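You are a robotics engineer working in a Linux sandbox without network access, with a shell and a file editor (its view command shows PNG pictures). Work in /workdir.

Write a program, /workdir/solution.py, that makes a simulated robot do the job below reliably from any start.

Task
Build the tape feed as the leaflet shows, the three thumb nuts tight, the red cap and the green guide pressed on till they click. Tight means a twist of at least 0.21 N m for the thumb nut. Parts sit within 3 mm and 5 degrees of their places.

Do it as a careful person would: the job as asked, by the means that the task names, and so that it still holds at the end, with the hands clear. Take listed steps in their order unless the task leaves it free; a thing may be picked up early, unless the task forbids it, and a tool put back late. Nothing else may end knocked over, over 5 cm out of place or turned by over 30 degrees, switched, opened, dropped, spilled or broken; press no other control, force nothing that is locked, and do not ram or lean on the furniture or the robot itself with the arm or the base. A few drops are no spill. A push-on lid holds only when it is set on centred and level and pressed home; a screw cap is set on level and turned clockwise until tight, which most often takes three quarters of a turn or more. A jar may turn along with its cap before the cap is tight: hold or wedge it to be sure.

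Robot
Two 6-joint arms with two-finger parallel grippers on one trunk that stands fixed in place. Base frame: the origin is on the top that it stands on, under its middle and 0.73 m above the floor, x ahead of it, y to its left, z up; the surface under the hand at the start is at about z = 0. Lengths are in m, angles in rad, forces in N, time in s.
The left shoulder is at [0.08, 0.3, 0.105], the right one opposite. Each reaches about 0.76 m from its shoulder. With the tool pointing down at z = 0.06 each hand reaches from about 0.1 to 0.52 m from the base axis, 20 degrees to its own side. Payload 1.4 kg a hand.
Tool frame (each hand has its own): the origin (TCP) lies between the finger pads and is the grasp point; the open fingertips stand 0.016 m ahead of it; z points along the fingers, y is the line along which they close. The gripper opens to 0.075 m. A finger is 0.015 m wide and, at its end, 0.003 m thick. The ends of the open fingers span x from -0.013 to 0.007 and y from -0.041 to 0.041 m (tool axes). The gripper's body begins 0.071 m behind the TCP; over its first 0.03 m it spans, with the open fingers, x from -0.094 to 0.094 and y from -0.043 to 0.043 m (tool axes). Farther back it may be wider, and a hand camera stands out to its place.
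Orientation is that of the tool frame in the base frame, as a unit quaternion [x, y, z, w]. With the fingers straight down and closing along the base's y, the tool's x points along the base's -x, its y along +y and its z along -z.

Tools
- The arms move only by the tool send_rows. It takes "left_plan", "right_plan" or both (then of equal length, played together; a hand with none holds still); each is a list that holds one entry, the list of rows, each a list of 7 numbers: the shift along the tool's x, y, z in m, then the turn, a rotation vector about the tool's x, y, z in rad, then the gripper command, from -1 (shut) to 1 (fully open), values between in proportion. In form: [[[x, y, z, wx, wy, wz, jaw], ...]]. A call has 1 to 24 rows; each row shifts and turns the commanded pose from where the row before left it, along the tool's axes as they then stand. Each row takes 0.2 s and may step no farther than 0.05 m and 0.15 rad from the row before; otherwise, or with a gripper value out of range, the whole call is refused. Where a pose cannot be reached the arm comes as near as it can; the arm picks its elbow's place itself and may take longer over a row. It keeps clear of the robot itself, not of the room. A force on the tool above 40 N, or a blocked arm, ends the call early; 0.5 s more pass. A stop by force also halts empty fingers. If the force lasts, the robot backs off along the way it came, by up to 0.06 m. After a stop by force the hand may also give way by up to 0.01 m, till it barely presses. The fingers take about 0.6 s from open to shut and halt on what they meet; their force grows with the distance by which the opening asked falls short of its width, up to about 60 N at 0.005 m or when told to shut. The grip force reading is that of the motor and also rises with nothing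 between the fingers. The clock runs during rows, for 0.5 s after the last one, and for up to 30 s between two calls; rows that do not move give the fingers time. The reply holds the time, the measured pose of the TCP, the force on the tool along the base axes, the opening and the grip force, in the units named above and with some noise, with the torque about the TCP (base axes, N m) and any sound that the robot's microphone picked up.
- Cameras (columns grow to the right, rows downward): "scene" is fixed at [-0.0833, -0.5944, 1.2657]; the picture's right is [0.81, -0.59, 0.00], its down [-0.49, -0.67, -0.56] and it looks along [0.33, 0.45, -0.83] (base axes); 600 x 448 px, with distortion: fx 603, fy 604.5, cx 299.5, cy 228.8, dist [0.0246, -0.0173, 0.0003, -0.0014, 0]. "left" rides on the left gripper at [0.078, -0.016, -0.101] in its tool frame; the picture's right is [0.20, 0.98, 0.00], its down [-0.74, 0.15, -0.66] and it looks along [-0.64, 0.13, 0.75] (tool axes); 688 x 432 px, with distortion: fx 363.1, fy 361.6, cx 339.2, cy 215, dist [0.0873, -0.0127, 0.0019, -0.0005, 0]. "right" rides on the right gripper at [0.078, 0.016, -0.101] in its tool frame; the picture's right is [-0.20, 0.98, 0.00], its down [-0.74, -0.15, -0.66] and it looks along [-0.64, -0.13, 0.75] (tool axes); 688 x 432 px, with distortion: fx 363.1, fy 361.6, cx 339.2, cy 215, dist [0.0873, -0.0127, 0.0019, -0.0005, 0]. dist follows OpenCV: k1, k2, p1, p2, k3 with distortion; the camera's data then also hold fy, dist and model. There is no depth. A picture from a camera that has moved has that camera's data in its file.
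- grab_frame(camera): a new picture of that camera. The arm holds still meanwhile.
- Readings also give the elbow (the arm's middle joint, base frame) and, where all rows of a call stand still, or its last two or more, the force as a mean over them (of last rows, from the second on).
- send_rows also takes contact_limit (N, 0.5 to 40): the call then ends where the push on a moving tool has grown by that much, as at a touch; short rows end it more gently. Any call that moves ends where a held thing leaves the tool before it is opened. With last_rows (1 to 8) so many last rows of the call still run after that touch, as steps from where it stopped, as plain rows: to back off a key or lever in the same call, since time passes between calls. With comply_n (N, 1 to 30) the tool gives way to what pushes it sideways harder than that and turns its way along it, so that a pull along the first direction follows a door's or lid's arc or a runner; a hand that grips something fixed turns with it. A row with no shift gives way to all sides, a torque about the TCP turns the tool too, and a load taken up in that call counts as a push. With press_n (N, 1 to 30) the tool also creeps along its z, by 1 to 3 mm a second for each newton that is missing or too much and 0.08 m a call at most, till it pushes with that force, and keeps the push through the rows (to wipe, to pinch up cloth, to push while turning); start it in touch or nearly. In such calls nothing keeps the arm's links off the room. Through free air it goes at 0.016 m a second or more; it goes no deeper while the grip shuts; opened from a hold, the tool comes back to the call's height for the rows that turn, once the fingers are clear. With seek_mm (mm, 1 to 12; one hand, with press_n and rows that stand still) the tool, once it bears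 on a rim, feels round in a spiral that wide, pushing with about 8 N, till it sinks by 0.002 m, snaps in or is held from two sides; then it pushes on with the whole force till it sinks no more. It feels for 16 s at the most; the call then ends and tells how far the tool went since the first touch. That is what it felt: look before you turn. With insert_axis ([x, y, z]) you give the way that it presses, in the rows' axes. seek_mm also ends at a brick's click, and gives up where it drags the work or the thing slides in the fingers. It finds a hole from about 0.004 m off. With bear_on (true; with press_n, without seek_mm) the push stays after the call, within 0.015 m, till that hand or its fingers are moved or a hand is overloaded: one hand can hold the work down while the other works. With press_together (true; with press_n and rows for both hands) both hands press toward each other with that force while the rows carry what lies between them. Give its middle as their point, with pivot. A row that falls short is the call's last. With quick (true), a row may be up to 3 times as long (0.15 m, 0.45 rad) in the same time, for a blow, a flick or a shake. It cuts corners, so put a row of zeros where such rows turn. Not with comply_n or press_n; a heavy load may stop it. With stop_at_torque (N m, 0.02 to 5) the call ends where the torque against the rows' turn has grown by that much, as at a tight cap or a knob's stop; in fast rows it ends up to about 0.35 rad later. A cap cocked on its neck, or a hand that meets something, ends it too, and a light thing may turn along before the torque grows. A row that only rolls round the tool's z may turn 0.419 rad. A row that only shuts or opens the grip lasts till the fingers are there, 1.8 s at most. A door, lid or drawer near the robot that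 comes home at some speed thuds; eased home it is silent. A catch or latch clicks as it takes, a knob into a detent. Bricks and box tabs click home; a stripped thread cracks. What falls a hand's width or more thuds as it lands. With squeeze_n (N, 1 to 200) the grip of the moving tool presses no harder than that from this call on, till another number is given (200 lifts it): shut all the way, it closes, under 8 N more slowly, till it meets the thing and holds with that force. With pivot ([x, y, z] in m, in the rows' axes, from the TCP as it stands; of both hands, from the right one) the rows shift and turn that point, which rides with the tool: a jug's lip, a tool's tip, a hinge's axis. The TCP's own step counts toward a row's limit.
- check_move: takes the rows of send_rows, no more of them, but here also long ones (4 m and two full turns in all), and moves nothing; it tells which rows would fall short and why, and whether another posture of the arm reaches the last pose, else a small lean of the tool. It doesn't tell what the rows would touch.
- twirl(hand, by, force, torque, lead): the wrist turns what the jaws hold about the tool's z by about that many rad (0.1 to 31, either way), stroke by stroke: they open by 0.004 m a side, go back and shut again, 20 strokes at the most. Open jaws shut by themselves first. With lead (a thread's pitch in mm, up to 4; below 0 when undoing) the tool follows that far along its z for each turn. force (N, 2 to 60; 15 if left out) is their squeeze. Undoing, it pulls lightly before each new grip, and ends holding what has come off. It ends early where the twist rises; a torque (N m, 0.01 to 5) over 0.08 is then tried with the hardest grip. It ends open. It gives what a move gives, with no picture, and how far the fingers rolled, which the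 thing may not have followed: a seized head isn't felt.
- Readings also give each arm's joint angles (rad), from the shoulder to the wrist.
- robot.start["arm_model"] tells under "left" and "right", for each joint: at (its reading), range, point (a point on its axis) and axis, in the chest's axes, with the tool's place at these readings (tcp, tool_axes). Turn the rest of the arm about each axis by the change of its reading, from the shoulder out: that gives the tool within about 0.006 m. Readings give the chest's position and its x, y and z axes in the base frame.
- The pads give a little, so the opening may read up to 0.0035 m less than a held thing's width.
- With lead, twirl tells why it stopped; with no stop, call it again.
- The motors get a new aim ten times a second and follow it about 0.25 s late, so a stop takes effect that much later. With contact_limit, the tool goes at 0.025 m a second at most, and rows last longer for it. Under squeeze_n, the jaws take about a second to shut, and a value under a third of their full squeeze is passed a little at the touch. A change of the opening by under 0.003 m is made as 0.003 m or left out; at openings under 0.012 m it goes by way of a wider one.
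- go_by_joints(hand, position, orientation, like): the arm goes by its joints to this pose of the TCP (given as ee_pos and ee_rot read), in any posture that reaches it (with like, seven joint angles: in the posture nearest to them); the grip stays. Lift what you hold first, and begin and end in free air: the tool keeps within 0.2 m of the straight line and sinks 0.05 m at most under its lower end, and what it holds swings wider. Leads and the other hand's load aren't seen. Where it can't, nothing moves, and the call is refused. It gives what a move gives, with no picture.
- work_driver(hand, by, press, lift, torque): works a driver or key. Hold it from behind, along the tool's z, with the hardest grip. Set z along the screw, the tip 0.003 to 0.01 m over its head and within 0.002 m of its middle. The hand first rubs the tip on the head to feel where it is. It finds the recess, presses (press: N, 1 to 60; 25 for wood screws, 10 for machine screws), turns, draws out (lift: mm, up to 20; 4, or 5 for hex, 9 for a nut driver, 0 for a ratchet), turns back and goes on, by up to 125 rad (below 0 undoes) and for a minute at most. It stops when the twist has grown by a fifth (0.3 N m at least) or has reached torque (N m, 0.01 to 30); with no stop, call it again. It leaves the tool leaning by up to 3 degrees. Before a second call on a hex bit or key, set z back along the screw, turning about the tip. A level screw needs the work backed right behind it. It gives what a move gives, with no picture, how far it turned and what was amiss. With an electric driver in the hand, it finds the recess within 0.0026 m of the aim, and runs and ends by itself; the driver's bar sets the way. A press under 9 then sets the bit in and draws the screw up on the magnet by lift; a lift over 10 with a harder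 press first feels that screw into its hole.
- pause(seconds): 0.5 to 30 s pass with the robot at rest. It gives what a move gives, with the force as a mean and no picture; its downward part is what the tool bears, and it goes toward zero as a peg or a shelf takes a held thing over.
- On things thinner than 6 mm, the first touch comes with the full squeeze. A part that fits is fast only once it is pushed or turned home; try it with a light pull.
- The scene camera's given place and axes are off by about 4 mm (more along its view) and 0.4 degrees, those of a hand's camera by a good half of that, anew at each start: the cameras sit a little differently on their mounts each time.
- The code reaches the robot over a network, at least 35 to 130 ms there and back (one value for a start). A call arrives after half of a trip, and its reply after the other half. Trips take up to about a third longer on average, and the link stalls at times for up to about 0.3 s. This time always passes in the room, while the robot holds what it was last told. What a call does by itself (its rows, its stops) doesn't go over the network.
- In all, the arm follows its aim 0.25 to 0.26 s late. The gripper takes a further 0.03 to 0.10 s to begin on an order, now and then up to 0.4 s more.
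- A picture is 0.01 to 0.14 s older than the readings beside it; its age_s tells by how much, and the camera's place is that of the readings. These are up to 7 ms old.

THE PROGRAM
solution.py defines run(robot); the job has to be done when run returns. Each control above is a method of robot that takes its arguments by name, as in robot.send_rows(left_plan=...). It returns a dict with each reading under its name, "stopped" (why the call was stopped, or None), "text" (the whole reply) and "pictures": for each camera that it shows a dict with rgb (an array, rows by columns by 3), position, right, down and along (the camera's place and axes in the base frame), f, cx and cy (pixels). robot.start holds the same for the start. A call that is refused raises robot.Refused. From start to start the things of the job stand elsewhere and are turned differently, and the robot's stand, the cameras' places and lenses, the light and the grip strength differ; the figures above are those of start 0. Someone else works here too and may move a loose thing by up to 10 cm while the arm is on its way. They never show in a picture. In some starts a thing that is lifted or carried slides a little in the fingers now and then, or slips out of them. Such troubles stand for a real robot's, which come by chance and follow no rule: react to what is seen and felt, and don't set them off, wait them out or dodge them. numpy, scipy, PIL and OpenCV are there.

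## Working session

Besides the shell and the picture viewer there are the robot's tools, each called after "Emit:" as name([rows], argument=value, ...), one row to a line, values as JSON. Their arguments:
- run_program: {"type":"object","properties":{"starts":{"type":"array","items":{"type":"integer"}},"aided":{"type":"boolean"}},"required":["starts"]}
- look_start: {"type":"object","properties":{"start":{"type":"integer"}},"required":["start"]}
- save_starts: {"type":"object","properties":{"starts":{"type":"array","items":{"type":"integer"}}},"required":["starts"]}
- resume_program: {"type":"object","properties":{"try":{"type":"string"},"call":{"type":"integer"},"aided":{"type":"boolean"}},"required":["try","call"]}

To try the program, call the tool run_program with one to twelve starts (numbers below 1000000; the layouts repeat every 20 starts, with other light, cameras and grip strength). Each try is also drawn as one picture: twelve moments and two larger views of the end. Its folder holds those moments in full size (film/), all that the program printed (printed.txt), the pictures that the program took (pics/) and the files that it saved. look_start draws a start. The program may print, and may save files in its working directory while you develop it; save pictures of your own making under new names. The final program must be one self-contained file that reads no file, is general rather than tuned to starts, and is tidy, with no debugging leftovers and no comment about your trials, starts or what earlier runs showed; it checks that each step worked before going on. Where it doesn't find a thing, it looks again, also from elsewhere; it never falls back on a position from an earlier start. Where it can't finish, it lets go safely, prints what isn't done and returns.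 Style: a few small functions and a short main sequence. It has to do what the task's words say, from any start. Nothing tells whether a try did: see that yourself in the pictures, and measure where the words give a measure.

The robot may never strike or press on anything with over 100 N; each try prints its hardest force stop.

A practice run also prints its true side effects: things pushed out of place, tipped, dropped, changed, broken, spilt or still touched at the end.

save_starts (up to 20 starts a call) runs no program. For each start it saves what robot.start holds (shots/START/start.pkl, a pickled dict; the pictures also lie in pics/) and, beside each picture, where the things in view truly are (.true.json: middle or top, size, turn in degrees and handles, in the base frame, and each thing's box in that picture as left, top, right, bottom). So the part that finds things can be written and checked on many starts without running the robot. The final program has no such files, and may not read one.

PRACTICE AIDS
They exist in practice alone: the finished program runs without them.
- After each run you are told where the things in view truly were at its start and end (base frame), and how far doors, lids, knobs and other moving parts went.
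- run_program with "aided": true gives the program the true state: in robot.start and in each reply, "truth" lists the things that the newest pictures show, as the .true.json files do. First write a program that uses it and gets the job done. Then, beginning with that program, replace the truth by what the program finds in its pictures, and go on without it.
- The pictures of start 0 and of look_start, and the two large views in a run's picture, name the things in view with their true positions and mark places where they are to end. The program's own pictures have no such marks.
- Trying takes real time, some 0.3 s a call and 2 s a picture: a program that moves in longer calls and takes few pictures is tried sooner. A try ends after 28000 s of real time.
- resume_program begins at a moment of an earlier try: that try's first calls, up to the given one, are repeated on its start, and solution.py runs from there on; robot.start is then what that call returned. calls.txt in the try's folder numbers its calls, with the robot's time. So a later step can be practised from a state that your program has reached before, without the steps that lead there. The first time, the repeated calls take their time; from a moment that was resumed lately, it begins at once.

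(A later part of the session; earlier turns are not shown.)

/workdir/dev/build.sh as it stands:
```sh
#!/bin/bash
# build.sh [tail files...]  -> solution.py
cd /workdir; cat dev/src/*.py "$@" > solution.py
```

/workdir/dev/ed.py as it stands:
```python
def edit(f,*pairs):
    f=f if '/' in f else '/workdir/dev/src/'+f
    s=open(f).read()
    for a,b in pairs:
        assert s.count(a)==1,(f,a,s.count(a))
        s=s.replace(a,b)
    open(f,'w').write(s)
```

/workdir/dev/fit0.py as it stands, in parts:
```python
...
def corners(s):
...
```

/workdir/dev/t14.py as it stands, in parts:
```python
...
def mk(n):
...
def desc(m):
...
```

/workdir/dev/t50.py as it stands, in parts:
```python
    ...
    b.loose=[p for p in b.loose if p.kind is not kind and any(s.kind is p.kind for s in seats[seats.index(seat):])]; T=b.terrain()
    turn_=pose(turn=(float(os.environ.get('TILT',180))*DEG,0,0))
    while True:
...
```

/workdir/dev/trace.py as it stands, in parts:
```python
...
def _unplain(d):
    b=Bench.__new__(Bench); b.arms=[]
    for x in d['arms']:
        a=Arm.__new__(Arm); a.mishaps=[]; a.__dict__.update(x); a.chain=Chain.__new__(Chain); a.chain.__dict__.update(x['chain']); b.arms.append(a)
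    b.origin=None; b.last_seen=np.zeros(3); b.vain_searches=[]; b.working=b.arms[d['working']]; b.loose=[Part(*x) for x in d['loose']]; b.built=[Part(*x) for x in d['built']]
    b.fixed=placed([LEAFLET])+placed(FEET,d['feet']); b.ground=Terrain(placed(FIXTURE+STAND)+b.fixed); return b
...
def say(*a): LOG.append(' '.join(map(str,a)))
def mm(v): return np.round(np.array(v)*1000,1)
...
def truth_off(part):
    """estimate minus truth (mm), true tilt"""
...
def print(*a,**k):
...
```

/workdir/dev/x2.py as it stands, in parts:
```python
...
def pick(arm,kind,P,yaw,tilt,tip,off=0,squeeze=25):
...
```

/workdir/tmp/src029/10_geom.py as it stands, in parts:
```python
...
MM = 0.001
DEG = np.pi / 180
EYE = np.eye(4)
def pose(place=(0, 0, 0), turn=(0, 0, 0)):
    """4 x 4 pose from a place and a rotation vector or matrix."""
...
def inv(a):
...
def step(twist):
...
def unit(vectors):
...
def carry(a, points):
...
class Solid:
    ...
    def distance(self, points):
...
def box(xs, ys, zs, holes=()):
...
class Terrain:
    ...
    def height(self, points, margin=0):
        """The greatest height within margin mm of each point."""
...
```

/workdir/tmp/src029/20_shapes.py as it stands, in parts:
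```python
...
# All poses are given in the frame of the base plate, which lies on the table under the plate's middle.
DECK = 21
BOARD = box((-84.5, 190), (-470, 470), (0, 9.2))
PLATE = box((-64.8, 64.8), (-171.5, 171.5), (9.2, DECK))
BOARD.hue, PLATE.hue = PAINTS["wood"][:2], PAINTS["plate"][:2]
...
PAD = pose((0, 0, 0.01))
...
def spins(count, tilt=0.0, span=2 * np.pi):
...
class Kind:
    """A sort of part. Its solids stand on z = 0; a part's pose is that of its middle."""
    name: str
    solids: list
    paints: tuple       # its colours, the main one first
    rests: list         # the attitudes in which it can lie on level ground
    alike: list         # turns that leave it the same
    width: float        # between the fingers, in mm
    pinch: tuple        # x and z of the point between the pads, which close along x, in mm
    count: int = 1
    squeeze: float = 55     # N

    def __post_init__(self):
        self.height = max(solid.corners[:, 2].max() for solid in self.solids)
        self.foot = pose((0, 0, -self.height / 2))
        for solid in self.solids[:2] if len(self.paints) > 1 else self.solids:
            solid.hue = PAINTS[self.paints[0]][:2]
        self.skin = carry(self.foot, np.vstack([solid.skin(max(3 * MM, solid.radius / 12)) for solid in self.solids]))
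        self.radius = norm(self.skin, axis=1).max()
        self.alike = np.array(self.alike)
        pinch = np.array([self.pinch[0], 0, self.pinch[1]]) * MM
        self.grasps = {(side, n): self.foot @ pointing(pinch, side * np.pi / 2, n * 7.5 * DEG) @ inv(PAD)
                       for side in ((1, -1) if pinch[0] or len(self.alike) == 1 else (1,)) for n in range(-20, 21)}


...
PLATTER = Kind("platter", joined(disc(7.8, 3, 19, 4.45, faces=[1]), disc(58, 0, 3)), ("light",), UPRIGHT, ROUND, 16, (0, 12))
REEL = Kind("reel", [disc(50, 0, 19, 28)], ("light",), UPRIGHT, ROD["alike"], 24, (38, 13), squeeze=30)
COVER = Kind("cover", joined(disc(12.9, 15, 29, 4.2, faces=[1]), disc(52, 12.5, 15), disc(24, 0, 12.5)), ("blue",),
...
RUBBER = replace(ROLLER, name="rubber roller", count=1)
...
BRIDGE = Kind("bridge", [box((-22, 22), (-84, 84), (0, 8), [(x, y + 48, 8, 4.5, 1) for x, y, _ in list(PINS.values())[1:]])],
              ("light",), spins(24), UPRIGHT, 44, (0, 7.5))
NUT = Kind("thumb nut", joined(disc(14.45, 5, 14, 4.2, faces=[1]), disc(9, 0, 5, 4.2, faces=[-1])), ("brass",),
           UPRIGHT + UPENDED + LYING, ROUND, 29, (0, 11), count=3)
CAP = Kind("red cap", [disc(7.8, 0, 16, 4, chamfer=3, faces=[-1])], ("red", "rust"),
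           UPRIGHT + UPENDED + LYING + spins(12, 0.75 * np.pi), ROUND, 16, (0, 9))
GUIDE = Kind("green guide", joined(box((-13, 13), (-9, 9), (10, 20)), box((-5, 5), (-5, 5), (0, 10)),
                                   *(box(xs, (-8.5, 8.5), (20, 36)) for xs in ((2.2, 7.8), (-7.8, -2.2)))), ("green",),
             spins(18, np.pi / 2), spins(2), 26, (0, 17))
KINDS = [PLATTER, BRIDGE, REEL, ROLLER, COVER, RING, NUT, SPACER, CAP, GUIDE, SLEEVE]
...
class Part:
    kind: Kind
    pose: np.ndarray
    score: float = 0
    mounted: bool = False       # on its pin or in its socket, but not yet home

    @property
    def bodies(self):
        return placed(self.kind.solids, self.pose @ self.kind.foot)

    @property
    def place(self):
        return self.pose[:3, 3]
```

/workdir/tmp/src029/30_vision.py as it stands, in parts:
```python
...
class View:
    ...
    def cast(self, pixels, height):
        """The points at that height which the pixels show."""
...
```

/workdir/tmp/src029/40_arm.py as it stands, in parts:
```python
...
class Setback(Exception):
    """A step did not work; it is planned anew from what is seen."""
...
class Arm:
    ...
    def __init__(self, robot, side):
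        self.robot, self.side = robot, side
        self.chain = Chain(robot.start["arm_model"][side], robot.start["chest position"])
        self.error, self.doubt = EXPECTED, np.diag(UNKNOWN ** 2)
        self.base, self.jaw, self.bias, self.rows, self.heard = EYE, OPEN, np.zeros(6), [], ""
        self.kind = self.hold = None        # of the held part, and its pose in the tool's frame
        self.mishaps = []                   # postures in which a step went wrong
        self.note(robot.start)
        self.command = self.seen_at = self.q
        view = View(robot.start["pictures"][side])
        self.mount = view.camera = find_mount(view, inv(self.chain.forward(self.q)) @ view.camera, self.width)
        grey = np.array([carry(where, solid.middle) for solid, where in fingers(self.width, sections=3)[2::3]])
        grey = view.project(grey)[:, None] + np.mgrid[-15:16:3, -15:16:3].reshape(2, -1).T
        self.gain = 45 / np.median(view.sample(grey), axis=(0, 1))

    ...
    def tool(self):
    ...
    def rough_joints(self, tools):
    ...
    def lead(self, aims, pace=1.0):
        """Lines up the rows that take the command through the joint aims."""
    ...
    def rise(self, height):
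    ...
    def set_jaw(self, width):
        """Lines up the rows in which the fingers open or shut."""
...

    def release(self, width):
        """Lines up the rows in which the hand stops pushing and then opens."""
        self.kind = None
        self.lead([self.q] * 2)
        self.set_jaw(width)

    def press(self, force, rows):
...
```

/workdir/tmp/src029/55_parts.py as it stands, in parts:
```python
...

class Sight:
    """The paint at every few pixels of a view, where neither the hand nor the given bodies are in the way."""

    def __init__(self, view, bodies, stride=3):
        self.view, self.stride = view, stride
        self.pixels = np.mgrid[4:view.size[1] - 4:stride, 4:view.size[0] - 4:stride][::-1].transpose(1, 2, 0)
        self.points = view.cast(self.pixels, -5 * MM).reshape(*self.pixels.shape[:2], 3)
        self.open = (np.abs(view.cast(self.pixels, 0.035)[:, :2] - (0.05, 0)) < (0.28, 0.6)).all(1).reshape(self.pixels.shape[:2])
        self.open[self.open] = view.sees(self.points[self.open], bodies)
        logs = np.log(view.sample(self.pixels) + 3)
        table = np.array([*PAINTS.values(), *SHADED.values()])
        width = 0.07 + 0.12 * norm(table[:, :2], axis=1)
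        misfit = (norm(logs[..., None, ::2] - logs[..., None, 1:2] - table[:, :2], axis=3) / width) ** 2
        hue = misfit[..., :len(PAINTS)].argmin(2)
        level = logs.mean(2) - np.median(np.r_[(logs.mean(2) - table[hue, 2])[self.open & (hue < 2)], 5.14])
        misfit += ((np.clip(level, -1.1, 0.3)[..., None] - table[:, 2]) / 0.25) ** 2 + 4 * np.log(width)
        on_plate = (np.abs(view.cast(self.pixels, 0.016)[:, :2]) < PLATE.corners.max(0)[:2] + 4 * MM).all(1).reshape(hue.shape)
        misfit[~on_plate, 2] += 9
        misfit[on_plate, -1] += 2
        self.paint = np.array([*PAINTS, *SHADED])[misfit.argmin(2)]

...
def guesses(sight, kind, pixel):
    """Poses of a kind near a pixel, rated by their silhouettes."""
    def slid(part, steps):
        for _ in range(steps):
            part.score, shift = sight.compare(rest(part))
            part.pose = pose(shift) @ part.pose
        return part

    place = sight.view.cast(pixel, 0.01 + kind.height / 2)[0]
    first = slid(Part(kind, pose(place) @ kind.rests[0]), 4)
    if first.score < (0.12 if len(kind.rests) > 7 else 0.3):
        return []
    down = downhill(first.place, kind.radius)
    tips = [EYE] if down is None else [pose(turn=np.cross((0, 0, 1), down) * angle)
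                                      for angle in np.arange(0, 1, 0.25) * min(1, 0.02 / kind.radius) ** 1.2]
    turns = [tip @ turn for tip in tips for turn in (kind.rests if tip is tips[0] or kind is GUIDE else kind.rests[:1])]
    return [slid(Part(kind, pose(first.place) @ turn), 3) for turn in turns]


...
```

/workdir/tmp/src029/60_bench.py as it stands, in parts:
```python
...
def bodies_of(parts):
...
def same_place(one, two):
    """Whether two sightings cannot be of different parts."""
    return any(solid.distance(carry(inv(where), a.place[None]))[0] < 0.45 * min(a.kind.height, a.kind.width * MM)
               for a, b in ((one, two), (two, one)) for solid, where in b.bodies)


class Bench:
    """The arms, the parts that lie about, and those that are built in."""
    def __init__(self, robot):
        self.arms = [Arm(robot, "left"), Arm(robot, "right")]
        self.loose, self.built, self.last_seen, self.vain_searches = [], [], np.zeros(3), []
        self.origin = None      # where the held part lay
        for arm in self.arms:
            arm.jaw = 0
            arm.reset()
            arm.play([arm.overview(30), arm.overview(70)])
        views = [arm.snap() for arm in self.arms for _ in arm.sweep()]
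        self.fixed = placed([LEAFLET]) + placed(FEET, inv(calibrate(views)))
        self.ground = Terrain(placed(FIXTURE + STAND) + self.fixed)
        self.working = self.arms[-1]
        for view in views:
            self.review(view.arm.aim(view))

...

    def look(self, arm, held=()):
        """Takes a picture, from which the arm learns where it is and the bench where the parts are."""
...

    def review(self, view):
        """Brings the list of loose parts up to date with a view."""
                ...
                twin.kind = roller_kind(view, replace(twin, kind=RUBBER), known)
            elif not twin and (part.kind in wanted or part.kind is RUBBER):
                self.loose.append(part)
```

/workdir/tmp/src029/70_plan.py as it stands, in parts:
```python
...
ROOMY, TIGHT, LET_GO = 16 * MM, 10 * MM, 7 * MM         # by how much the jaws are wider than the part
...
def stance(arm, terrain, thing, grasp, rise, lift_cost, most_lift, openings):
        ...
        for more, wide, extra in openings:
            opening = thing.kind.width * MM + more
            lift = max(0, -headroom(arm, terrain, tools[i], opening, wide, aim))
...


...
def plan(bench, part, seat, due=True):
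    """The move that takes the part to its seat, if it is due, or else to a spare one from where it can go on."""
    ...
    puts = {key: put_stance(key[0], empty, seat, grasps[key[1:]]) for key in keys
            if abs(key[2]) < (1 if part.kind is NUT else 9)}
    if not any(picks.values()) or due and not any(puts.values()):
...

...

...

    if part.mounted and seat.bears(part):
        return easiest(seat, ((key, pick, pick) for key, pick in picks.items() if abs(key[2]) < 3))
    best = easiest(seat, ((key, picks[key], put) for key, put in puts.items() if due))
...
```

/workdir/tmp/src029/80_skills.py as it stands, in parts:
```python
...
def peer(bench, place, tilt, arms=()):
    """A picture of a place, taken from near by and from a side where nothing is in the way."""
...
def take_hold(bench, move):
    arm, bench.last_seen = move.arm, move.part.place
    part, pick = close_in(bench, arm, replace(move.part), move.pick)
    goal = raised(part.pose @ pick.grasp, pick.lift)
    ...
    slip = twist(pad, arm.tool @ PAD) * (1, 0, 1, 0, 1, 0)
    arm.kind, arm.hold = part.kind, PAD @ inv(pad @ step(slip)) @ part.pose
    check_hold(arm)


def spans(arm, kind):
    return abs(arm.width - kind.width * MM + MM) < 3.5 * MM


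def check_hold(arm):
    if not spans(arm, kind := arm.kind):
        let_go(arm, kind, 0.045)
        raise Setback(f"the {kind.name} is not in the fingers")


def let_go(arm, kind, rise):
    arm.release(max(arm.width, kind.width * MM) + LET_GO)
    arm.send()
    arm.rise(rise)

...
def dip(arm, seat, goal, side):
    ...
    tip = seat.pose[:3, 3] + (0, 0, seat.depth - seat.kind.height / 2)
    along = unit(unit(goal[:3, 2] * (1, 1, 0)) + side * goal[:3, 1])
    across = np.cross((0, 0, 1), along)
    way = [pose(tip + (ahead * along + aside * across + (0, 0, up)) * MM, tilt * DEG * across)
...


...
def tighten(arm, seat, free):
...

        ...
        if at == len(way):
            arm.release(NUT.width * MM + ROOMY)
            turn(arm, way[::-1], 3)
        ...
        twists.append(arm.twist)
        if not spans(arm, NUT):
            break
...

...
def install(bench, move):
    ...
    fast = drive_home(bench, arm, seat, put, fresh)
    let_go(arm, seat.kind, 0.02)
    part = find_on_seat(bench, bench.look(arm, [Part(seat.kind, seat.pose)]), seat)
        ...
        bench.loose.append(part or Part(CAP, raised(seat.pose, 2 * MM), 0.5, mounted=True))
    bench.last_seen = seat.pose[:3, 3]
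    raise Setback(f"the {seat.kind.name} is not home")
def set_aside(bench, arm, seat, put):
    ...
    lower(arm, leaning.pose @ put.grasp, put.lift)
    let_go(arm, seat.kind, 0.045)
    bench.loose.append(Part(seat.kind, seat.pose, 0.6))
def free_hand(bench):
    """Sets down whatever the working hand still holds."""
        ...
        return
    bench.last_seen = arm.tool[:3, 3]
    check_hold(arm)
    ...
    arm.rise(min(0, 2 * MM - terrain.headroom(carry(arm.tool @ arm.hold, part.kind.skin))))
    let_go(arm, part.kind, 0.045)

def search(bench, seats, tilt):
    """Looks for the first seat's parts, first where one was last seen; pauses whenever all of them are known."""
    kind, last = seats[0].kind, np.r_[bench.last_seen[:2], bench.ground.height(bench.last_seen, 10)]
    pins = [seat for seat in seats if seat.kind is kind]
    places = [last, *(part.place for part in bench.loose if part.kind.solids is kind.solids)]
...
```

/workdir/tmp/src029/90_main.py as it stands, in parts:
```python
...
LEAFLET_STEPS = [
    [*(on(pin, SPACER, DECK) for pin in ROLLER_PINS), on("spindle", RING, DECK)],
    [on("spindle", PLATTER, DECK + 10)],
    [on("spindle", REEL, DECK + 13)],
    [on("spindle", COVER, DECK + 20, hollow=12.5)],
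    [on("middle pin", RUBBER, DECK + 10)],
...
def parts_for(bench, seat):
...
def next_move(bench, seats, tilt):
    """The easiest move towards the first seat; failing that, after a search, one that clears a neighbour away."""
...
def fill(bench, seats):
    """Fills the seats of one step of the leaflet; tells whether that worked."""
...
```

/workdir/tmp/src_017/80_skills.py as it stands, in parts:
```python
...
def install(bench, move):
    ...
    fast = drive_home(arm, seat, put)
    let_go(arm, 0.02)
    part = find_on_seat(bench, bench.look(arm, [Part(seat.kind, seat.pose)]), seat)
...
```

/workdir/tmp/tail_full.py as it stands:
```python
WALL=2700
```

```bash
cd /workdir/dev; cat > /tmp/e1.py <<'EOF'
from ed import edit
edit('20_shapes.py',
('''    width: float        # between the fingers, in mm
    pinch: tuple        # x and z of the point between the pads, which close along x, in mm
    count: int = 1
''','''    width: object       # between the fingers, in mm; along x and along y where these differ
    pinch: tuple        # x and z of the point between the pads, in mm
    sides: tuple = (1,)     # quarter turns of the hand about the part; at 1 and -1 the pads close along x
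    count: int = 1
'''),
('''                       for side in ((1, -1) if pinch[0] or len(self.alike) == 1 else (1,)) for n in range(-20, 21)}
''','''                       for side in self.sides for n in range(-20, 21)}

    def span(self, grasp):
        """The part's width between the fingers of a tool that has this pose in the part's frame."""
        return np.resize(self.width, 2)[np.abs(grasp[:2, 1]).argmax()] * MM
'''),
('24, (38, 13), squeeze=30)','24, (38, 13), (1, -1), squeeze=30)'),
('UPRIGHT, 44, (0, 7.5))','UPRIGHT, 44, (0, 7.5), (1, -1))'),
('''             spins(18, np.pi / 2), spins(2), 26, (0, 17))''',
'''             spins(18, np.pi / 2) + [turn @ spins(4)[1] for tilt in (90, 108) for turn in spins(18, tilt * DEG)]
             + spins(9, 0, np.pi) + spins(9, np.pi, np.pi), spins(2), (26, 18), (0, 17), (1, 0))'''),
('''DECK = 21
''','''DECK = 21
TABLE = box((-230, 330), (-590, 590), (-20, 0))
'''),
)
edit('55_parts.py',
('''self.open = (np.abs(view.cast(self.pixels, 0.035)[:, :2] - (0.05, 0)) < (0.28, 0.6)).all(1).reshape(self.pixels.shape[:2])''',
'''self.open = over(TABLE, view.cast(self.pixels, 0.035)).reshape(self.pixels.shape[:2])'''),
('''        on_plate = (np.abs(view.cast(self.pixels, 0.016)[:, :2]) < PLATE.corners.max(0)[:2] + 4 * MM).all(1).reshape(hue.shape)
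''','''        on_plate = over(PLATE, view.cast(self.pixels, 0.016), 4 * MM).reshape(hue.shape)
'''),
('''

class Sight:''','''

def over(block, points, margin=0):
    """Which points lie straight above or below an upright box."""
    return (np.abs(points - block.middle) < np.ptp(block.corners, axis=0) / 2 + margin)[..., :2].all(-1)


class Sight:'''),
('''(kind.rests if tip is tips[0] or kind is GUIDE else kind.rests[:1])]''','''kind.rests[:None if tip is tips[0] else 18 if kind is GUIDE else 1]]'''),
)
edit('60_bench.py',
('min(a.kind.height, a.kind.width * MM)','min(a.kind.height, a.kind.span(EYE))'),
('''        self.loose, self.built, self.last_seen, self.vain_searches = [], [], np.zeros(3), []
''','''        self.loose, self.built, self.last_seen, self.vain_searches = [], [], {}, []
'''),
('''    def look(self, arm, held=()):''','''    def has_room(self, part):
        """Whether a part can be where it seems to be: on the table and clear of what is built in."""
        skin = carry(part.pose, part.kind.skin)
        return over(TABLE, part.place) and all(solid.distance(carry(inv(where), skin)).min() > -2 * MM
                                               for solid, where in bodies_of(self.built))

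    def look(self, arm, held=()):'''),
('''            elif not twin and (part.kind in wanted or part.kind is RUBBER):''','''            elif not twin and part.kind in [*wanted, RUBBER] and (part.mounted or self.has_room(part)):'''),
)
edit('70_plan.py',
('opening = thing.kind.width * MM + more','opening = thing.kind.span(grasp) + more'),
('''            if abs(key[2]) < (1 if part.kind is NUT else 9)}''','''            if key[1] and abs(key[2]) < (1 if part.kind is NUT else 9)}'''),
('if abs(key[2]) < 3))','if key[1] and abs(key[2]) < 3))'),
)
edit('40_arm.py',
('''        self.kind = self.hold = None        # of the held part, and its pose in the tool's frame
''','''        self.kind = self.hold = self.span = None        # of the held part: its pose in the tool's frame, and its width
'''),
('''    def release(self, width):
        """Lines up the rows in which the hand stops pushing and then opens."""
        self.kind = None
        self.lead([self.q] * 2)
        self.set_jaw(width)
''','''    @property
    def gripping(self):
        return abs(self.width - self.span + MM) < 3.5 * MM

    def release(self, more):
        """Lines up the rows in which the hand stops pushing and then opens by that much."""
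        self.kind = None
        self.lead([self.q] * 2)
        self.set_jaw(max(self.width, self.span) + more)
'''))
edit('80_skills.py',
('''    arm, bench.last_seen = move.arm, move.part.place
''','''    arm, bench.last_seen[move.part.kind] = move.arm, move.part.place
'''),
('''    arm.kind, arm.hold = part.kind, PAD @ inv(pad @ step(slip)) @ part.pose
''','''    arm.kind, arm.hold, arm.span = part.kind, PAD @ inv(pad @ step(slip)) @ part.pose, part.kind.span(pick.grasp)
'''),
('''def spans(arm, kind):
    return abs(arm.width - kind.width * MM + MM) < 3.5 * MM


def check_hold(arm):
    if not spans(arm, kind := arm.kind):
        let_go(arm, kind, 0.045)
        raise Setback(f"the {kind.name} is not in the fingers")


def let_go(arm, kind, rise):
    arm.release(max(arm.width, kind.width * MM) + LET_GO)
''','''def check_hold(arm):
    if not arm.gripping:
        setback = Setback(f"the {arm.kind.name} is not in the fingers")
        let_go(arm)
        raise setback


def let_go(arm, rise=0.045):
    arm.release(LET_GO)
'''),
('arm.release(NUT.width * MM + ROOMY)','arm.release(ROOMY)'),
('if not spans(arm, NUT):','if not arm.gripping:'),
('let_go(arm, seat.kind, 0.02)','let_go(arm, 0.02)'),
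('let_go(arm, seat.kind, 0.045)','let_go(arm)'),
('let_go(arm, part.kind, 0.045)','let_go(arm)'),
('bench.last_seen = seat.pose[:3, 3]','bench.last_seen[seat.kind] = seat.pose[:3, 3]'),
('bench.last_seen = arm.tool[:3, 3]','bench.last_seen[arm.kind] = arm.tool[:3, 3]'),
('''    kind, last = seats[0].kind, np.r_[bench.last_seen[:2], bench.ground.height(bench.last_seen, 10)]
''','''    kind = seats[0].kind
    last = bench.last_seen.get(kind, seats[0].pose[:3, 3])
    last = np.r_[last[:2], bench.ground.height(last, 10)]
'''),
)
EOF
PYTHONPATH=. python3 /tmp/e1.py; sed -i 's/b.last_seen=np.zeros(3)/b.last_seen={}/; s/a.mishaps=\[\];/a.mishaps=[]; a.span=None;/' trace.py; grep -n "over\b" src/*.py | grep -v '"""' | head -20; cat lib.py | head -20; cat t14.py | head -30
```

```text
src/20_shapes.py:87:COVER = Kind("cover", joined(disc(12.9, 15, 29, 4.2, faces=[1]), disc(52, 12.5, 15), disc(24, 0, 12.5)), ("blue",),
src/55_parts.py:6:def over(block, points, margin=0):
src/55_parts.py:18:        self.open = over(TABLE, view.cast(self.pixels, 0.035)).reshape(self.pixels.shape[:2])
src/55_parts.py:27:        on_plate = over(PLATE, view.cast(self.pixels, 0.016), 4 * MM).reshape(hue.shape)
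src/60_bench.py:71:        return over(TABLE, part.place) and all(solid.distance(carry(inv(where), skin)).min() > -2 * MM
src/80_skills.py:30:        up, over = (arm.joints(raised(tool, max(level - tool[2, 3], 0))) for tool in (start, goal))
src/80_skills.py:31:        drawn_in = [np.r_[q[0], arm.overview(0)[1:4], q[4:]] for q in (up, over)]
src/80_skills.py:32:        paths += [[up, up, over, over, end], [up, *drawn_in, over, over, end]]
src/80_skills.py:86:    over = pose(0.035 * unit((0, 0, 1) - goal[:3, 1] * goal[2, 1])) @ goal
src/80_skills.py:88:    arm.settle(over, 1.5 * MM, 2)
src/80_skills.py:89:    arm.slide(over, goal, 0.4)
import glob,pickle,sys,json,os,time
sys.path.insert(0,'/workdir/dev')
for _f in sorted(glob.glob('/workdir/dev/src/*.py')): exec(compile(open(_f).read(),_f,'exec'))
from mont import mont
np.set_printoptions(precision=2,suppress=True,linewidth=200)
def overlay(view,bodies,blockers=(),scale=2,im=None,col=(255,0,255),gamma=.8):
    if im is None: im=cv2.resize((255*(np.clip(view.rgb,0,255)/255)**gamma).astype(np.uint8)[...,::-1],None,fx=scale,fy=scale,interpolation=cv2.INTER_CUBIC)
    if bodies:
        pts=view.outline(bodies,blockers)[0]
        for u in view.project(pts): cv2.circle(im,tuple(int(16*((a+.5)*scale-.5)) for a in u),12,col,-1,cv2.LINE_AA,4)
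    return im
def crop(view,im,point,half=60,scale=2):
    u=(view.project(np.array(point,float))*scale).astype(int); h=int(half*scale); im=cv2.copyMakeBorder(im,h,h,h,h,cv2.BORDER_CONSTANT); u=np.clip(u,0,np.array(im.shape[1::-1])-2*h)
    return im[u[1]:u[1]+2*h,u[0]:u[0]+2*h]
def picture(run,n,cam,meta):
    f=sorted(glob.glob(f'{run}/pics/*_{cam}.png'))
    for x in f:
        j=json.load(open(x[:-3]+'json'))
        if np.allclose(j['position'],meta['position'],atol=1e-9) and np.allclose(j['right'],meta['right'],atol=1e-9) and abs(j.get('age_s',0)-meta.get('age_s',0))<1e-9:
            return dict(meta,rgb=cv2.imread(x)[...,::-1].copy())
from lib import *
K={k.name:k for k in KINDS+[RUBBER]}
def mk(n):
    F,F0,V,T=survey_data(n); b=Bench.__new__(Bench); b.arms=list(dict.fromkeys(v.arm for v in V)); b.built=[]
    b.loose=[Part(K[k],P,s) for k,P,s in pickle.load(open(f'../tmp/loose{n}.pkl','rb'))]
    if n==34: [p for p in b.loose if p.kind is ROLLER][1].kind=RUBBER
    b.fixed=placed([LEAFLET])+placed(FEET,inv(F)); b.ground=Terrain(placed(FIXTURE+STAND)+b.fixed)
    for a in b.arms: a.q=a.overview(60); a.mishaps=[]
    return b
def desc(m):
    def st(P,s):
        T=P@s.grasp; h=np.arctan2(-T[1,0],-T[0,0]); return 'yaw%4.0f lean%3.0f lift%4.1f op%3.0f sl%.2f'%(h/DEG,np.arccos(-T[2,2])/DEG,s.lift*1000,s.opening*1000,m.arm.slack(m.arm.rough_joints(T)))
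    return '%-13s %5.1f %s %s | %s %s'%(m.part.kind.name,m.cost,m.arm.side[0],st(m.part.pose,m.pick),st(m.seat.pose,m.put),'' if m.seat.depth else 'SPARE %s %.0f'%((m.seat.pose[:2,3]*1000).round(),lean(m.seat.pose)/DEG))
if __name__=='__main__':
  import lib; lib.search=lambda *a:[0]; lib.peer=lambda *a:0; Bench.review=lambda *a:0
  verbose=len(sys.argv)==2
  for n in map(int,sys.argv[1:]):
    b=mk(n); t0=time.time(); cnt=0
    for st in LEAFLET_STEPS:
        for seat in st:
            for k in range(4):
                ps=[p for p in b.loose if p.kind is seat.kind]
                if not ps: print(n,'no',seat.kind.name); break
                t1=time.time()
                try: m=next_move(b,[seat],0)
                except Setback: print(n,'NO PLAN',seat.kind.name,[((p.place*1000).round(),round(lean(p.pose)/DEG)) for p in ps]); b.loose.remove(ps[0]); b.built.append(Part(seat.kind,seat.pose)); break
                cnt+=1
                if verbose or m.cost>3.5: print(n,desc(m),'%.1fs'%(time.time()-t1),flush=True)
                m.part.pose=m.seat.pose; m.arm.q=m.arm.rough_joints(m.seat.pose@m.put.grasp)
                if m.seat is seat: b.loose.remove(m.part); b.built.append(m.part); break
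```

```bash
cd /workdir/dev; export OMP_NUM_THREADS=1 OPENBLAS_NUM_THREADS=1; sed -i 's/\bover(/overlies(/g' src/55_parts.py src/60_bench.py; sed -i "s/turn_=pose(turn=(float(os.environ.get('TILT',180))\*DEG,0,0))/turn_=pose(turn=(float(os.environ.get('TILT',180))*DEG,0,0))@pose(turn=(0,0,float(os.environ.get('SPIN',0))*DEG))/" t50.py
(TILT=90 SPIN=90 timeout 500 python3 t50.py guide 0 5 v > /tmp/o1.txt 2>&1 &) ; TILT=90 timeout 500 python3 t50.py guide 0 7 v; sleep 20; cat /tmp/o1.txt
```

```text
0 [-125.  282.    0.] 8s 2 
   green guide     5.8 l yaw  96 lean 45 lift 1.1 op 42 sl0.41 | yaw-170 lean 45 lift 0.0 op 33 sl0.45 SPARE [ -50. -220.] 0
   green guide     0.4 l yaw  10 lean  8 lift 0.0 op 42 sl0.32 | yaw -90 lean  8 lift 0.0 op 33 sl0.37 
1 [ 29. 405.   0.] 5s 2 
   green guide     7.2 l yaw -32 lean 23 lift 0.0 op 42 sl0.16 | yaw -50 lean 52 lift 0.0 op 33 sl0.74 SPARE [ -50. -220.] 0
   green guide     0.3 l yaw -50 lean  8 lift 0.0 op 42 sl0.39 | yaw -90 lean  8 lift 0.0 op 33 sl0.39 
2 [ 66. 421.   0.] 4s 2 
   green guide     5.8 l yaw   4 lean 45 lift 1.1 op 42 sl0.82 | yaw-170 lean 45 lift 0.0 op 33 sl0.50 SPARE [ -50. -220.] 0
   green guide     0.8 l yaw  10 lean 15 lift 0.0 op 42 sl0.25 | yaw -90 lean 15 lift 0.0 op 33 sl0.48 
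3 [-103. -237.    0.] 4s 2 
   green guide     8.6 r yaw  51 lean 30 lift 7.4 op 36 sl0.58 | yaw 170 lean 45 lift 1.1 op 33 sl0.34 SPARE [  10. -220.] 0
   green guide     0.4 l yaw -10 lean  0 lift 0.0 op 42 sl0.36 | yaw -90 lean  0 lift 0.0 op 33 sl0.43 
4 [162.  10.   0.] 4s 2 
   green guide     8.8 l yaw -58 lean 15 lift 0.0 op 42 sl0.49 | yaw -70 lean 15 lift 0.0 op 33 sl0.46 SPARE [ -50. -280.] 90
   green guide     2.4 r yaw -70 lean 38 lift 0.0 op 42 sl0.59 | yaw  90 lean 52 lift 0.0 op 33 sl0.77 
5 [120. 277.   0.] 7s 2 
   green guide     5.4 l yaw 117 lean 38 lift 0.0 op 42 sl0.65 | yaw -90 lean 52 lift 0.0 op 33 sl0.77 SPARE [ 110. -100.] 0
   green guide     0.2 l yaw -90 lean  8 lift 0.0 op 42 sl0.39 | yaw -90 lean  8 lift 0.0 op 33 sl0.43 
6 [  37. -141.    0.] 1s 1 NO PLAN
   NO PLAN
7 [ 64. 357.   0.] 5s 2 
   green guide     5.4 l yaw  41 lean 45 lift 1.1 op 42 sl0.74 | yaw-170 lean 45 lift 0.0 op 33 sl0.42 SPARE [ -50. -220.] 0
   green guide     0.5 l yaw  10 lean  8 lift 0.0 op 42 sl0.30 | yaw -90 lean  8 lift 0.0 op 33 sl0.35 
0 [-125.  282.    0.] 7s 2 
   green guide     5.5 l yaw  96 lean 45 lift 1.8 op 34 sl0.43 | yaw-160 lean 45 lift 0.0 op 25 sl0.39 SPARE [ -50. -220.] 0
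   green guide     0.3 l yaw -70 lean  8 lift 0.0 op 42 sl0.37 | yaw -90 lean  8 lift 0.0 op 33 sl0.37 
1 [ 29. 405.   0.] 6s 2 
   green guide     7.3 l yaw -32 lean 23 lift 0.0 op 34 sl0.15 | yaw -80 lean 52 lift 0.0 op 25 sl0.30 SPARE [-150. -140.] 0
   green guide     0.3 l yaw  10 lean  8 lift 0.0 op 42 sl0.58 | yaw -90 lean  8 lift 0.0 op 33 sl0.39 
2 [ 66. 421.   0.] 4s 2 
   green guide     5.0 l yaw   4 lean 52 lift 0.3 op 34 sl0.70 | yaw  80 lean 38 lift 0.0 op 25 sl0.36 SPARE [110. -40.] 0
   green guide     0.5 l yaw -10 lean  8 lift 0.0 op 42 sl0.34 | yaw -90 lean  8 lift 0.0 op 33 sl0.29 
3 [-103. -237.    0.] 7s 2 
   green guide     6.3 r yaw  51 lean 45 lift 6.3 op 34 sl0.32 | yaw 140 lean 45 lift 0.2 op 25 sl0.39 SPARE [ -30. -280.] 0
   green guide     0.5 l yaw-130 lean  0 lift 0.0 op 42 sl0.30 | yaw -90 lean  0 lift 0.0 op 33 sl0.43 
4 [162.  10.   0.] 11s 3 
   green guide    30.6 l yaw -58 lean  8 lift 0.0 op 34 sl0.28 | yaw  50 lean  8 lift 0.0 op 25 sl0.31 SPARE [-150.  -20.] 90
   green guide     5.9 l yaw  50 lean 30 lift 1.1 op 34 sl0.63 | yaw -60 lean 52 lift 0.0 op 25 sl0.30 SPARE [-150. -140.] 0
   green guide     0.3 l yaw  30 lean  8 lift 0.0 op 42 sl0.41 | yaw -90 lean  8 lift 0.0 op 33 sl0.37 
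5 [120. 277.   0.] 7s 2 
   green guide     5.1 l yaw -63 lean 52 lift 0.3 op 34 sl0.30 | yaw  80 lean 38 lift 0.0 op 25 sl0.49 SPARE [110.  20.] 0
   green guide     0.4 l yaw -10 lean  8 lift 0.0 op 42 sl0.58 | yaw -90 lean  8 lift 0.0 op 33 sl0.43 
```

```bash
cd /workdir/dev; export OMP_NUM_THREADS=1 OPENBLAS_NUM_THREADS=1; cat > /tmp/e2.py <<'EOF'
from ed import edit
edit('80_skills.py',
('''    along = unit(unit(goal[:3, 2] * (1, 1, 0)) + side * goal[:3, 1])
''','''    onward = np.cross(goal[:3, 1], (0, 0, 1))
    along = unit(np.copysign(1, onward @ goal[:3, 2]) * onward + side * goal[:3, 1])
'''))
EOF
PYTHONPATH=. python3 /tmp/e2.py
cat > t53.py <<'EOF'
# guide's plan in the 20 layouts, all else built
from t44 import *
for n in range(20,40):
    b=mk(n); seats=[s for st in LEAFLET_STEPS for s in st]; seat=[s for s in seats if s.kind is GUIDE][0]
    b.built=[Part(s.kind,s.pose) for s in seats[:seats.index(seat)]]; b.loose=[p for p in b.loose if p.kind in (GUIDE,CAP)]
    t0=time.time()
    for k in range(5):
        m=next_move(b,[seat],0); print(n,desc(m),'%.0fs'%(time.time()-t0),flush=True); m.part.pose=m.seat.pose; m.arm.q=m.arm.rough_joints(m.seat.pose@m.put.grasp)
        if m.seat is seat: break
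EOF
timeout 550 python3 t53.py
```

```text
20 green guide     7.3 r yaw  -2 lean  8 lift 0.0 op 42 sl0.35 | yaw -70 lean  8 lift 0.0 op 33 sl0.42 SPARE [ -50. -280.] 90 5s
20 green guide     2.4 r yaw -70 lean 38 lift 0.0 op 42 sl0.68 | yaw  90 lean 52 lift 0.0 op 33 sl0.76  6s
21 green guide     2.4 r yaw-120 lean 38 lift 0.0 op 42 sl0.25 | yaw  90 lean 52 lift 0.0 op 33 sl0.78  0s
22 green guide     9.1 r yaw 101 lean 35 lift 4.9 op 42 sl0.14 | yaw  90 lean 52 lift 0.0 op 33 sl0.35 SPARE [-150. -100.] 0 3s
22 green guide     0.5 l yaw -90 lean  8 lift 0.0 op 42 sl0.65 | yaw -90 lean  8 lift 0.0 op 33 sl0.29  4s
23 green guide     2.8 r yaw   6 lean 37 lift 0.2 op 42 sl0.18 | yaw  90 lean 52 lift 0.0 op 33 sl0.80  0s
24 green guide     5.8 r yaw   5 lean 48 lift 0.8 op 42 sl0.57 | yaw 150 lean 45 lift 0.0 op 33 sl0.57 SPARE [ -50. -220.] 0 5s
24 green guide     0.5 l yaw -30 lean  8 lift 0.0 op 42 sl0.36 | yaw -90 lean  8 lift 0.0 op 33 sl0.37  5s
25 green guide     7.8 r yaw  23 lean  0 lift 0.0 op 42 sl0.58 | yaw 110 lean  0 lift 0.0 op 33 sl0.61 SPARE [ -50. -220.] 90 4s
25 green guide     2.4 r yaw -70 lean 38 lift 0.0 op 42 sl0.55 | yaw  90 lean 52 lift 0.0 op 33 sl0.57  4s
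26 green guide     5.5 r yaw  49 lean 45 lift 1.1 op 42 sl0.37 | yaw 150 lean 45 lift 0.0 op 33 sl0.60 SPARE [ -50. -220.] 0 5s
26 green guide     0.5 l yaw -30 lean  8 lift 0.0 op 42 sl0.34 | yaw -90 lean  8 lift 0.0 op 33 sl0.35  5s
27 green guide     8.1 r yaw -24 lean  8 lift 0.0 op 42 sl0.38 | yaw -70 lean  8 lift 0.0 op 33 sl0.26 SPARE [ -50. -280.] 90 5s
27 green guide     2.4 r yaw -70 lean 38 lift 0.0 op 42 sl0.64 | yaw  90 lean 52 lift 0.0 op 33 sl0.77  5s
28 green guide     7.1 r yaw -30 lean 22 lift 0.0 op 42 sl0.18 | yaw  90 lean 52 lift 0.0 op 33 sl0.79 SPARE [110. -40.] 0 4s
28 green guide     0.5 l yaw -90 lean  8 lift 0.0 op 42 sl0.44 | yaw -90 lean  8 lift 0.0 op 33 sl0.39  4s
29 green guide     7.6 r yaw -22 lean  6 lift 0.0 op 42 sl0.22 | yaw -70 lean  8 lift 0.0 op 33 sl0.32 SPARE [ -50. -220.] 90 4s
29 green guide     2.4 r yaw -70 lean 38 lift 0.0 op 42 sl0.65 | yaw  90 lean 52 lift 0.0 op 33 sl0.69  4s
30 green guide     6.6 r yaw -65 lean 30 lift 0.0 op 42 sl0.12 | yaw  90 lean 52 lift 0.0 op 33 sl0.76 SPARE [-150.  -20.] 0 5s
30 green guide     0.5 l yaw -90 lean  8 lift 0.0 op 42 sl0.65 | yaw -90 lean  8 lift 0.0 op 33 sl0.36  5s
31 green guide     8.4 r yaw  68 lean  8 lift 6.1 op 42 sl0.45 | yaw -70 lean  8 lift 0.0 op 33 sl0.22 SPARE [ -50. -220.] 90 5s
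31 green guide     2.4 r yaw -70 lean 38 lift 0.0 op 42 sl0.48 | yaw  90 lean 52 lift 0.0 op 33 sl0.76  6s
32 green guide     5.7 r yaw  44 lean 45 lift 1.2 op 42 sl0.26 | yaw -70 lean 38 lift 0.0 op 33 sl0.63 SPARE [ -50. -220.] 0 6s
32 green guide     0.5 l yaw -70 lean  8 lift 0.0 op 42 sl0.32 | yaw -90 lean  8 lift 0.0 op 33 sl0.39  6s
33 green guide     2.4 r yaw-118 lean 38 lift 0.1 op 42 sl0.48 | yaw  90 lean 52 lift 0.0 op 33 sl0.67  0s
34 green guide     2.3 r yaw  48 lean 26 lift 4.8 op 42 sl0.27 | yaw  90 lean 38 lift 0.0 op 33 sl1.06  0s
35 green guide     2.4 r yaw-115 lean 37 lift 0.1 op 42 sl0.48 | yaw  90 lean 52 lift 0.0 op 33 sl0.78  0s
36 green guide     3.6 r yaw  57 lean 38 lift 5.8 op 42 sl0.21 | yaw  90 lean 52 lift 0.0 op 33 sl0.63  0s
37 green guide     7.7 r yaw -51 lean 14 lift 2.4 op 42 sl0.28 | yaw -70 lean  8 lift 0.0 op 33 sl0.39 SPARE [ -50. -220.] 90 4s
37 green guide     2.4 r yaw -70 lean 38 lift 0.0 op 42 sl0.70 | yaw  90 lean 52 lift 0.0 op 33 sl0.69  4s
38 green guide     7.1 r yaw  13 lean 23 lift 0.7 op 42 sl0.45 | yaw  90 lean 23 lift 0.4 op 33 sl0.80 SPARE [ -10. -320.] 90 6s
38 green guide     2.4 r yaw -90 lean 38 lift 0.0 op 42 sl0.28 | yaw  90 lean 52 lift 0.0 op 33 sl0.86  6s
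39 green guide     7.7 r yaw -31 lean 12 lift 0.0 op 42 sl0.20 | yaw -70 lean  8 lift 0.0 op 33 sl0.42 SPARE [ -50. -280.] 90 6s
39 green guide     2.4 r yaw -70 lean 38 lift 0.0 op 42 sl0.62 | yaw  90 lean 52 lift 0.0 op 33 sl0.77  6s
```

```bash
cd /workdir; cat > tmp/tail_edge.py <<'EOF'
WALL=1200
def _run(robot):
    global spare_seats
    bench=Bench(robot); seat=LEAFLET_STEPS[-1][0]; ss=spare_seats
    def att(s): return 'up' if s.pose[2,2]>.9 else 'edge' if abs(s.pose[2,0])>.9 else 'flat'
    for k in range(8):
        try:
            free_hand(bench)
            part=max(parts_for(bench,seat),key=lambda p:p.score); now=att(part); say('attitude',now,truth_off(part))
            if now=='edge': break
            for want in (['edge'] if now=='up' else ['up','flat']):
                spare_seats=lambda *a:[s for s in ss(*a) if att(s)==want]
                m=plan(bench,part,seat,False); spare_seats=ss
                if m: break
            take_hold(bench,m); m.arm.rise(.03); set_aside(bench,m.arm,m.seat,m.put)
            bench.loose=[p for p in bench.loose if p.kind is not GUIDE]
            bench.review(peer(bench,m.seat.pose[:3,3]*(1,1,0),20))
            for p in parts_for(bench,seat): say('seen',att(p),'score %.2f'%p.score,mm(p.place-m.seat.pose[:3,3]),truth_off(p))
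        except Setback as e: print('setback',e)
    print(fill(bench,[seat]))
EOF
dev/build.sh dev/dbg.py dev/trace.py tmp/tail_full.py; cd dev; export OMP_NUM_THREADS=1 OPENBLAS_NUM_THREADS=1; cd ..; python3 dev/smoke.py 027_start80 90 | tail -5;  dev/build.sh dev/dbg.py dev/trace.py tmp/tail_edge.py
```

```text
Trying anew: the spacer does not lie as expected.
  #44 PEER [100.2 -29.2   9.2] 0
  #47 align [-0.3 -0.5 -0.1  0.6 -0.3  0.2] sup 0.04 len 1489
  #47 PEER [153.4 104.1  14.2] 0
  #50 align [-2.2  0.8 -0.2 -1.4 
```

Emit:
run_program(starts=[142,144,146,148], aided=true)

```text
start 142: the program crashed; ended at 84 s after 40 calls; force stops 0; side effects: none; picture: runs/030_start142/film.png
truly, at the start (base frame, m): brake ring middle [0.451, 0.261, 0.014], turned -147.0 degrees; reel platter middle [0.258, 0.384, 0.019], turned -96.0 degrees; small tape reel middle [0.434, 0.548, 0.019], turned 127.0 degrees; reel cover middle [0.435, 0.37, 0.024], turned 149.0 degrees; brass spacer middle [0.475, 0.098, 0.014], turned 171.0 degrees; guide roller middle [0.301, -0.32, 0.022], turned -114.0 degrees; brass spacer middle [0.512, 0.051, 0.014], turned -16.0 degrees; rubber roller middle [0.323, -0.13, 0.022], turned -15.0 degrees; brass spacer middle [0.502, 0.172, 0.014], turned 61.0 degrees; guide roller middle [0.259, -0.13, 0.022], turned -17.0 degrees; pillar sleeve middle [0.351, -0.202, 0.028], turned 162.0 degrees; pillar sleeve middle [0.369, -0.166, 0.028], turned 53.0 degrees; roller bridge middle [0.42, -0.22, 0.029], turned -90.0 degrees; thumb nut middle [0.443, -0.013, 0.016], turned -144.0 degrees; thumb nut middle [0.439, -0.11, 0.016], turned 142.0 degrees; thumb nut middle [0.262, 0.541, 0.016], turned 75.0 degrees
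truly, at the end (base frame, m): brake ring middle [0.451, 0.261, 0.014], turned -147.0 degrees; reel platter middle [0.258, 0.384, 0.019], turned -96.0 degrees; small tape reel middle [0.434, 0.548, 0.019], turned 127.0 degrees; reel cover middle [0.435, 0.37, 0.024], turned 149.0 degrees; brass spacer middle [0.475, 0.098, 0.014], turned 171.0 degrees; guide roller middle [0.301, -0.32, 0.022], turned -114.0 degrees; brass spacer middle [0.512, 0.051, 0.014], turned -16.0 degrees; rubber roller middle [0.323, -0.13, 0.022], turned -15.0 degrees; brass spacer middle [0.502, 0.172, 0.014], turned 61.0 degrees; guide roller middle [0.259, -0.13, 0.022], turned -17.0 degrees; pillar sleeve middle [0.351, -0.202, 0.028], turned 162.0 degrees; pillar sleeve middle [0.369, -0.166, 0.028], turned 53.0 degrees; roller bridge middle [0.42, -0.22, 0.029], turned -90.0 degrees; thumb nut middle [0.443, -0.013, 0.016], turned -144.0 degrees; thumb nut middle [0.439, -0.11, 0.016], turned 142.0 degrees; thumb nut middle [0.262, 0.541, 0.016], turned 75.0 degrees
setback the green guide is not in the fingers
Traceback (most recent call last):
  File "solution.py", line 1699, in run
    else: _run(robot)
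          ~~~~^^^^^^^
  File "solution.py", line 1717, in _run
    part=max(parts_for(bench,seat),key=lambda p:p.score); now=att(part); say('attitude',now,truth_off(part))
ValueError: max() iterable argument is empty

start 144: the program ran to its end; ended at 461 s after 193 calls; force stops 0; side effects: none; picture: runs/030_start144/film.png
truly, at the start (base frame, m): brake ring middle [0.494, 0.272, 0.014], turned 44.0 degrees; reel platter middle [0.32, 0.415, 0.019], turned -90.0 degrees; small tape reel middle [0.417, 0.605, 0.019], turned 51.0 degrees; reel cover middle [0.491, 0.446, 0.024], turned 60.0 degrees; brass spacer middle [0.509, 0.139, 0.014], turned -20.0 degrees; guide roller middle [0.336, -0.315, 0.022], turned -13.0 degrees; brass spacer middle [0.433, 0.322, 0.014], turned 136.0 degrees; rubber roller middle [0.233, -0.059, 0.017], turned 137.0 degrees; brass spacer middle [0.434, 0.101, 0.014], turned 28.0 degrees; guide roller middle [0.273, -0.166, 0.022], turned 18.0 degrees; pillar sleeve middle [0.334, -0.086, 0.028], turned -62.0 degrees; pillar sleeve middle [0.495, -0.17, 0.034], turned -90.0 degrees; roller bridge middle [0.42, -0.17, 0.029], turned -90.0 degrees; thumb nut middle [0.504, 0.034, 0.016], turned -30.0 degrees; thumb nut middle [0.468, 0.185, 0.016], turned -136.0 degrees; thumb nut middle [0.265, 0.602, 0.016], turned -156.0 degrees
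truly, at the end (base frame, m): brake ring middle [0.494, 0.272, 0.014], turned 44.0 degrees; reel platter middle [0.32, 0.415, 0.019], turned -90.0 degrees; small tape reel middle [0.417, 0.605, 0.019], turned 51.0 degrees; reel cover middle [0.491, 0.446, 0.024], turned 60.0 degrees; brass spacer middle [0.509, 0.139, 0.014], turned -20.0 degrees; guide roller middle [0.336, -0.315, 0.022], turned -13.0 degrees; brass spacer middle [0.433, 0.322, 0.014], turned 136.0 degrees; rubber roller middle [0.233, -0.059, 0.017], turned 137.0 degrees; guide roller middle [0.273, -0.166, 0.022], turned 18.0 degrees; pillar sleeve middle [0.334, -0.084, 0.028], turned -66.0 degrees; pillar sleeve middle [0.495, -0.17, 0.034], turned -90.0 degrees; roller bridge middle [0.42, -0.17, 0.029], turned -90.0 degrees; thumb nut middle [0.504, 0.034, 0.016], turned -30.0 degrees; thumb nut middle [0.468, 0.185, 0.016], turned -136.0 degrees; thumb nut middle [0.265, 0.602, 0.016], turned -156.0 degrees; oil cap middle [0.321, -0.223, 0.017], turned 118.0 degrees
Trying anew: the green guide does not lie as expected.
Trying anew: the green guide does not lie as expected.
True

start 146: the program crashed; ended at 150 s after 66 calls; force stops 0; side effects: none; picture: runs/030_start146/film.png
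truly, at the start (base frame, m): brake ring middle [0.465, 0.309, 0.014], turned 170.0 degrees; reel platter middle [0.32, 0.415, 0.019], turned -90.0 degrees; small tape reel middle [0.443, 0.561, 0.019], turned 30.0 degrees; reel cover middle [0.465, 0.415, 0.024], turned -90.0 degrees; brass spacer middle [0.492, 0.182, 0.014], turned 65.0 degrees; guide roller middle [0.416, -0.298, 0.022], turned -84.0 degrees; brass spacer middle [0.443, 0.154, 0.014], turned 180.0 degrees; rubber roller middle [0.335, -0.095, 0.022], turned -90.0 degrees; brass spacer middle [0.467, 0.069, 0.014], turned -90.0 degrees; guide roller middle [0.277, -0.085, 0.022], turned -125.0 degrees; pillar sleeve middle [0.485, -0.179, 0.034], turned 59.0 degrees; pillar sleeve middle [0.374, -0.156, 0.028], turned 57.0 degrees; roller bridge middle [0.42, -0.17, 0.029], turned -90.0 degrees; thumb nut middle [0.483, 0.135, 0.016], turned -1.0 degrees; thumb nut middle [0.385, -0.067, 0.016], turned 150.0 degrees; oil cap middle [0.343, -0.274, 0.017], turned 124.0 degrees
truly, at the end (base frame, m): reel platter middle [0.32, 0.415, 0.019], turned -90.0 degrees; small tape reel middle [0.443, 0.561, 0.019], turned 30.0 degrees; guide roller middle [0.416, -0.298, 0.022], turned -84.0 degrees; rubber roller middle [0.335, -0.095, 0.022], turned -90.0 degrees; brass spacer middle [0.467, 0.069, 0.014], turned -90.0 degrees; guide roller middle [0.277, -0.085, 0.022], turned -125.0 degrees; pillar sleeve middle [0.485, -0.179, 0.034], turned 59.0 degrees; pillar sleeve middle [0.374, -0.156, 0.028], turned 57.0 degrees; roller bridge middle [0.42, -0.17, 0.029], turned -90.0 degrees; thumb nut middle [0.483, 0.135, 0.016], turned -1.0 degrees; thumb nut middle [0.385, -0.067, 0.016], turned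 150.0 degrees; thumb nut middle [0.244, 0.555, 0.012], turned 120.0 degrees; oil cap middle [0.343, -0.274, 0.017], turned 124.0 degrees; tape guide middle [0.277, -0.171, 0.022], turned -120.0 degrees; tape feed base middle [0.335, 0.145, 0.044], turned -90.0 degrees; tape feed board middle [0.388, 0.145, 0.014], turned -90.0 degrees
Traceback (most recent call last):
  File "solution.py", line 1699, in run
    else: _run(robot)
          ~~~~^^^^^^^
  File "solution.py", line 1717, in _run
    part=max(parts_for(bench,seat),key=lambda p:p.score); now=att(part); say('attitude',now,truth_off(part))
ValueError: max() iterable argument is empty

start 148: the program ran to its end; ended at 545 s after 240 calls; force stops 0; side effects: none; picture: runs/030_start148/film.png
truly, at the start (base frame, m): brake ring middle [0.43, 0.237, 0.014], turned 50.0 degrees; reel platter middle [0.27, 0.365, 0.019], turned -90.0 degrees; small tape reel middle [0.251, 0.567, 0.018], turned 90.0 degrees; reel cover middle [0.417, 0.377, 0.024], turned 83.0 degrees; brass spacer middle [0.456, 0.124, 0.014], turned -13.0 degrees; guide roller middle [0.228, -0.298, 0.022], turned 123.0 degrees; brass spacer middle [0.395, -0.069, 0.014], turned -165.0 degrees; rubber roller middle [0.24, -0.18, 0.022], turned -10.0 degrees; brass spacer middle [0.46, 0.169, 0.014], turned 135.0 degrees; guide roller middle [0.311, -0.161, 0.022], turned 93.0 degrees; pillar sleeve middle [0.452, -0.137, 0.034], turned 23.0 degrees; pillar sleeve middle [0.186, 0.003, 0.019], turned 141.0 degrees; roller bridge middle [0.37, -0.22, 0.029], turned -90.0 degrees; thumb nut middle [0.39, 0.034, 0.016], turned 12.0 degrees; thumb nut middle [0.315, -0.118, 0.016], turned -176.0 degrees; thumb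 nut middle [0.208, 0.482, 0.016], turned -169.0 degrees
truly, at the end (base frame, m): brake ring middle [0.43, 0.237, 0.014], turned 50.0 degrees; reel platter middle [0.27, 0.365, 0.019], turned -90.0 degrees; small tape reel middle [0.251, 0.567, 0.018], turned 90.0 degrees; reel cover middle [0.417, 0.377, 0.024], turned 83.0 degrees; brass spacer middle [0.456, 0.124, 0.014], turned -13.0 degrees; guide roller middle [0.228, -0.298, 0.022], turned 123.0 degrees; brass spacer middle [0.395, -0.069, 0.014], turned -165.0 degrees; rubber roller middle [0.24, -0.18, 0.022], turned -10.0 degrees; brass spacer middle [0.46, 0.169, 0.014], turned 135.0 degrees; guide roller middle [0.311, -0.161, 0.022], turned 93.0 degrees; pillar sleeve middle [0.452, -0.137, 0.034], turned 23.0 degrees; pillar sleeve middle [0.186, 0.003, 0.019], turned 141.0 degrees; roller bridge middle [0.37, -0.22, 0.029], turned -90.0 degrees; thumb nut middle [0.39, 0.034, 0.016], turned 12.0 degrees; thumb nut middle [0.315, -0.118, 0.016], turned -176.0 degrees; thumb nut middle [0.208, 0.482, 0.016], turned -169.0 degrees
True
```

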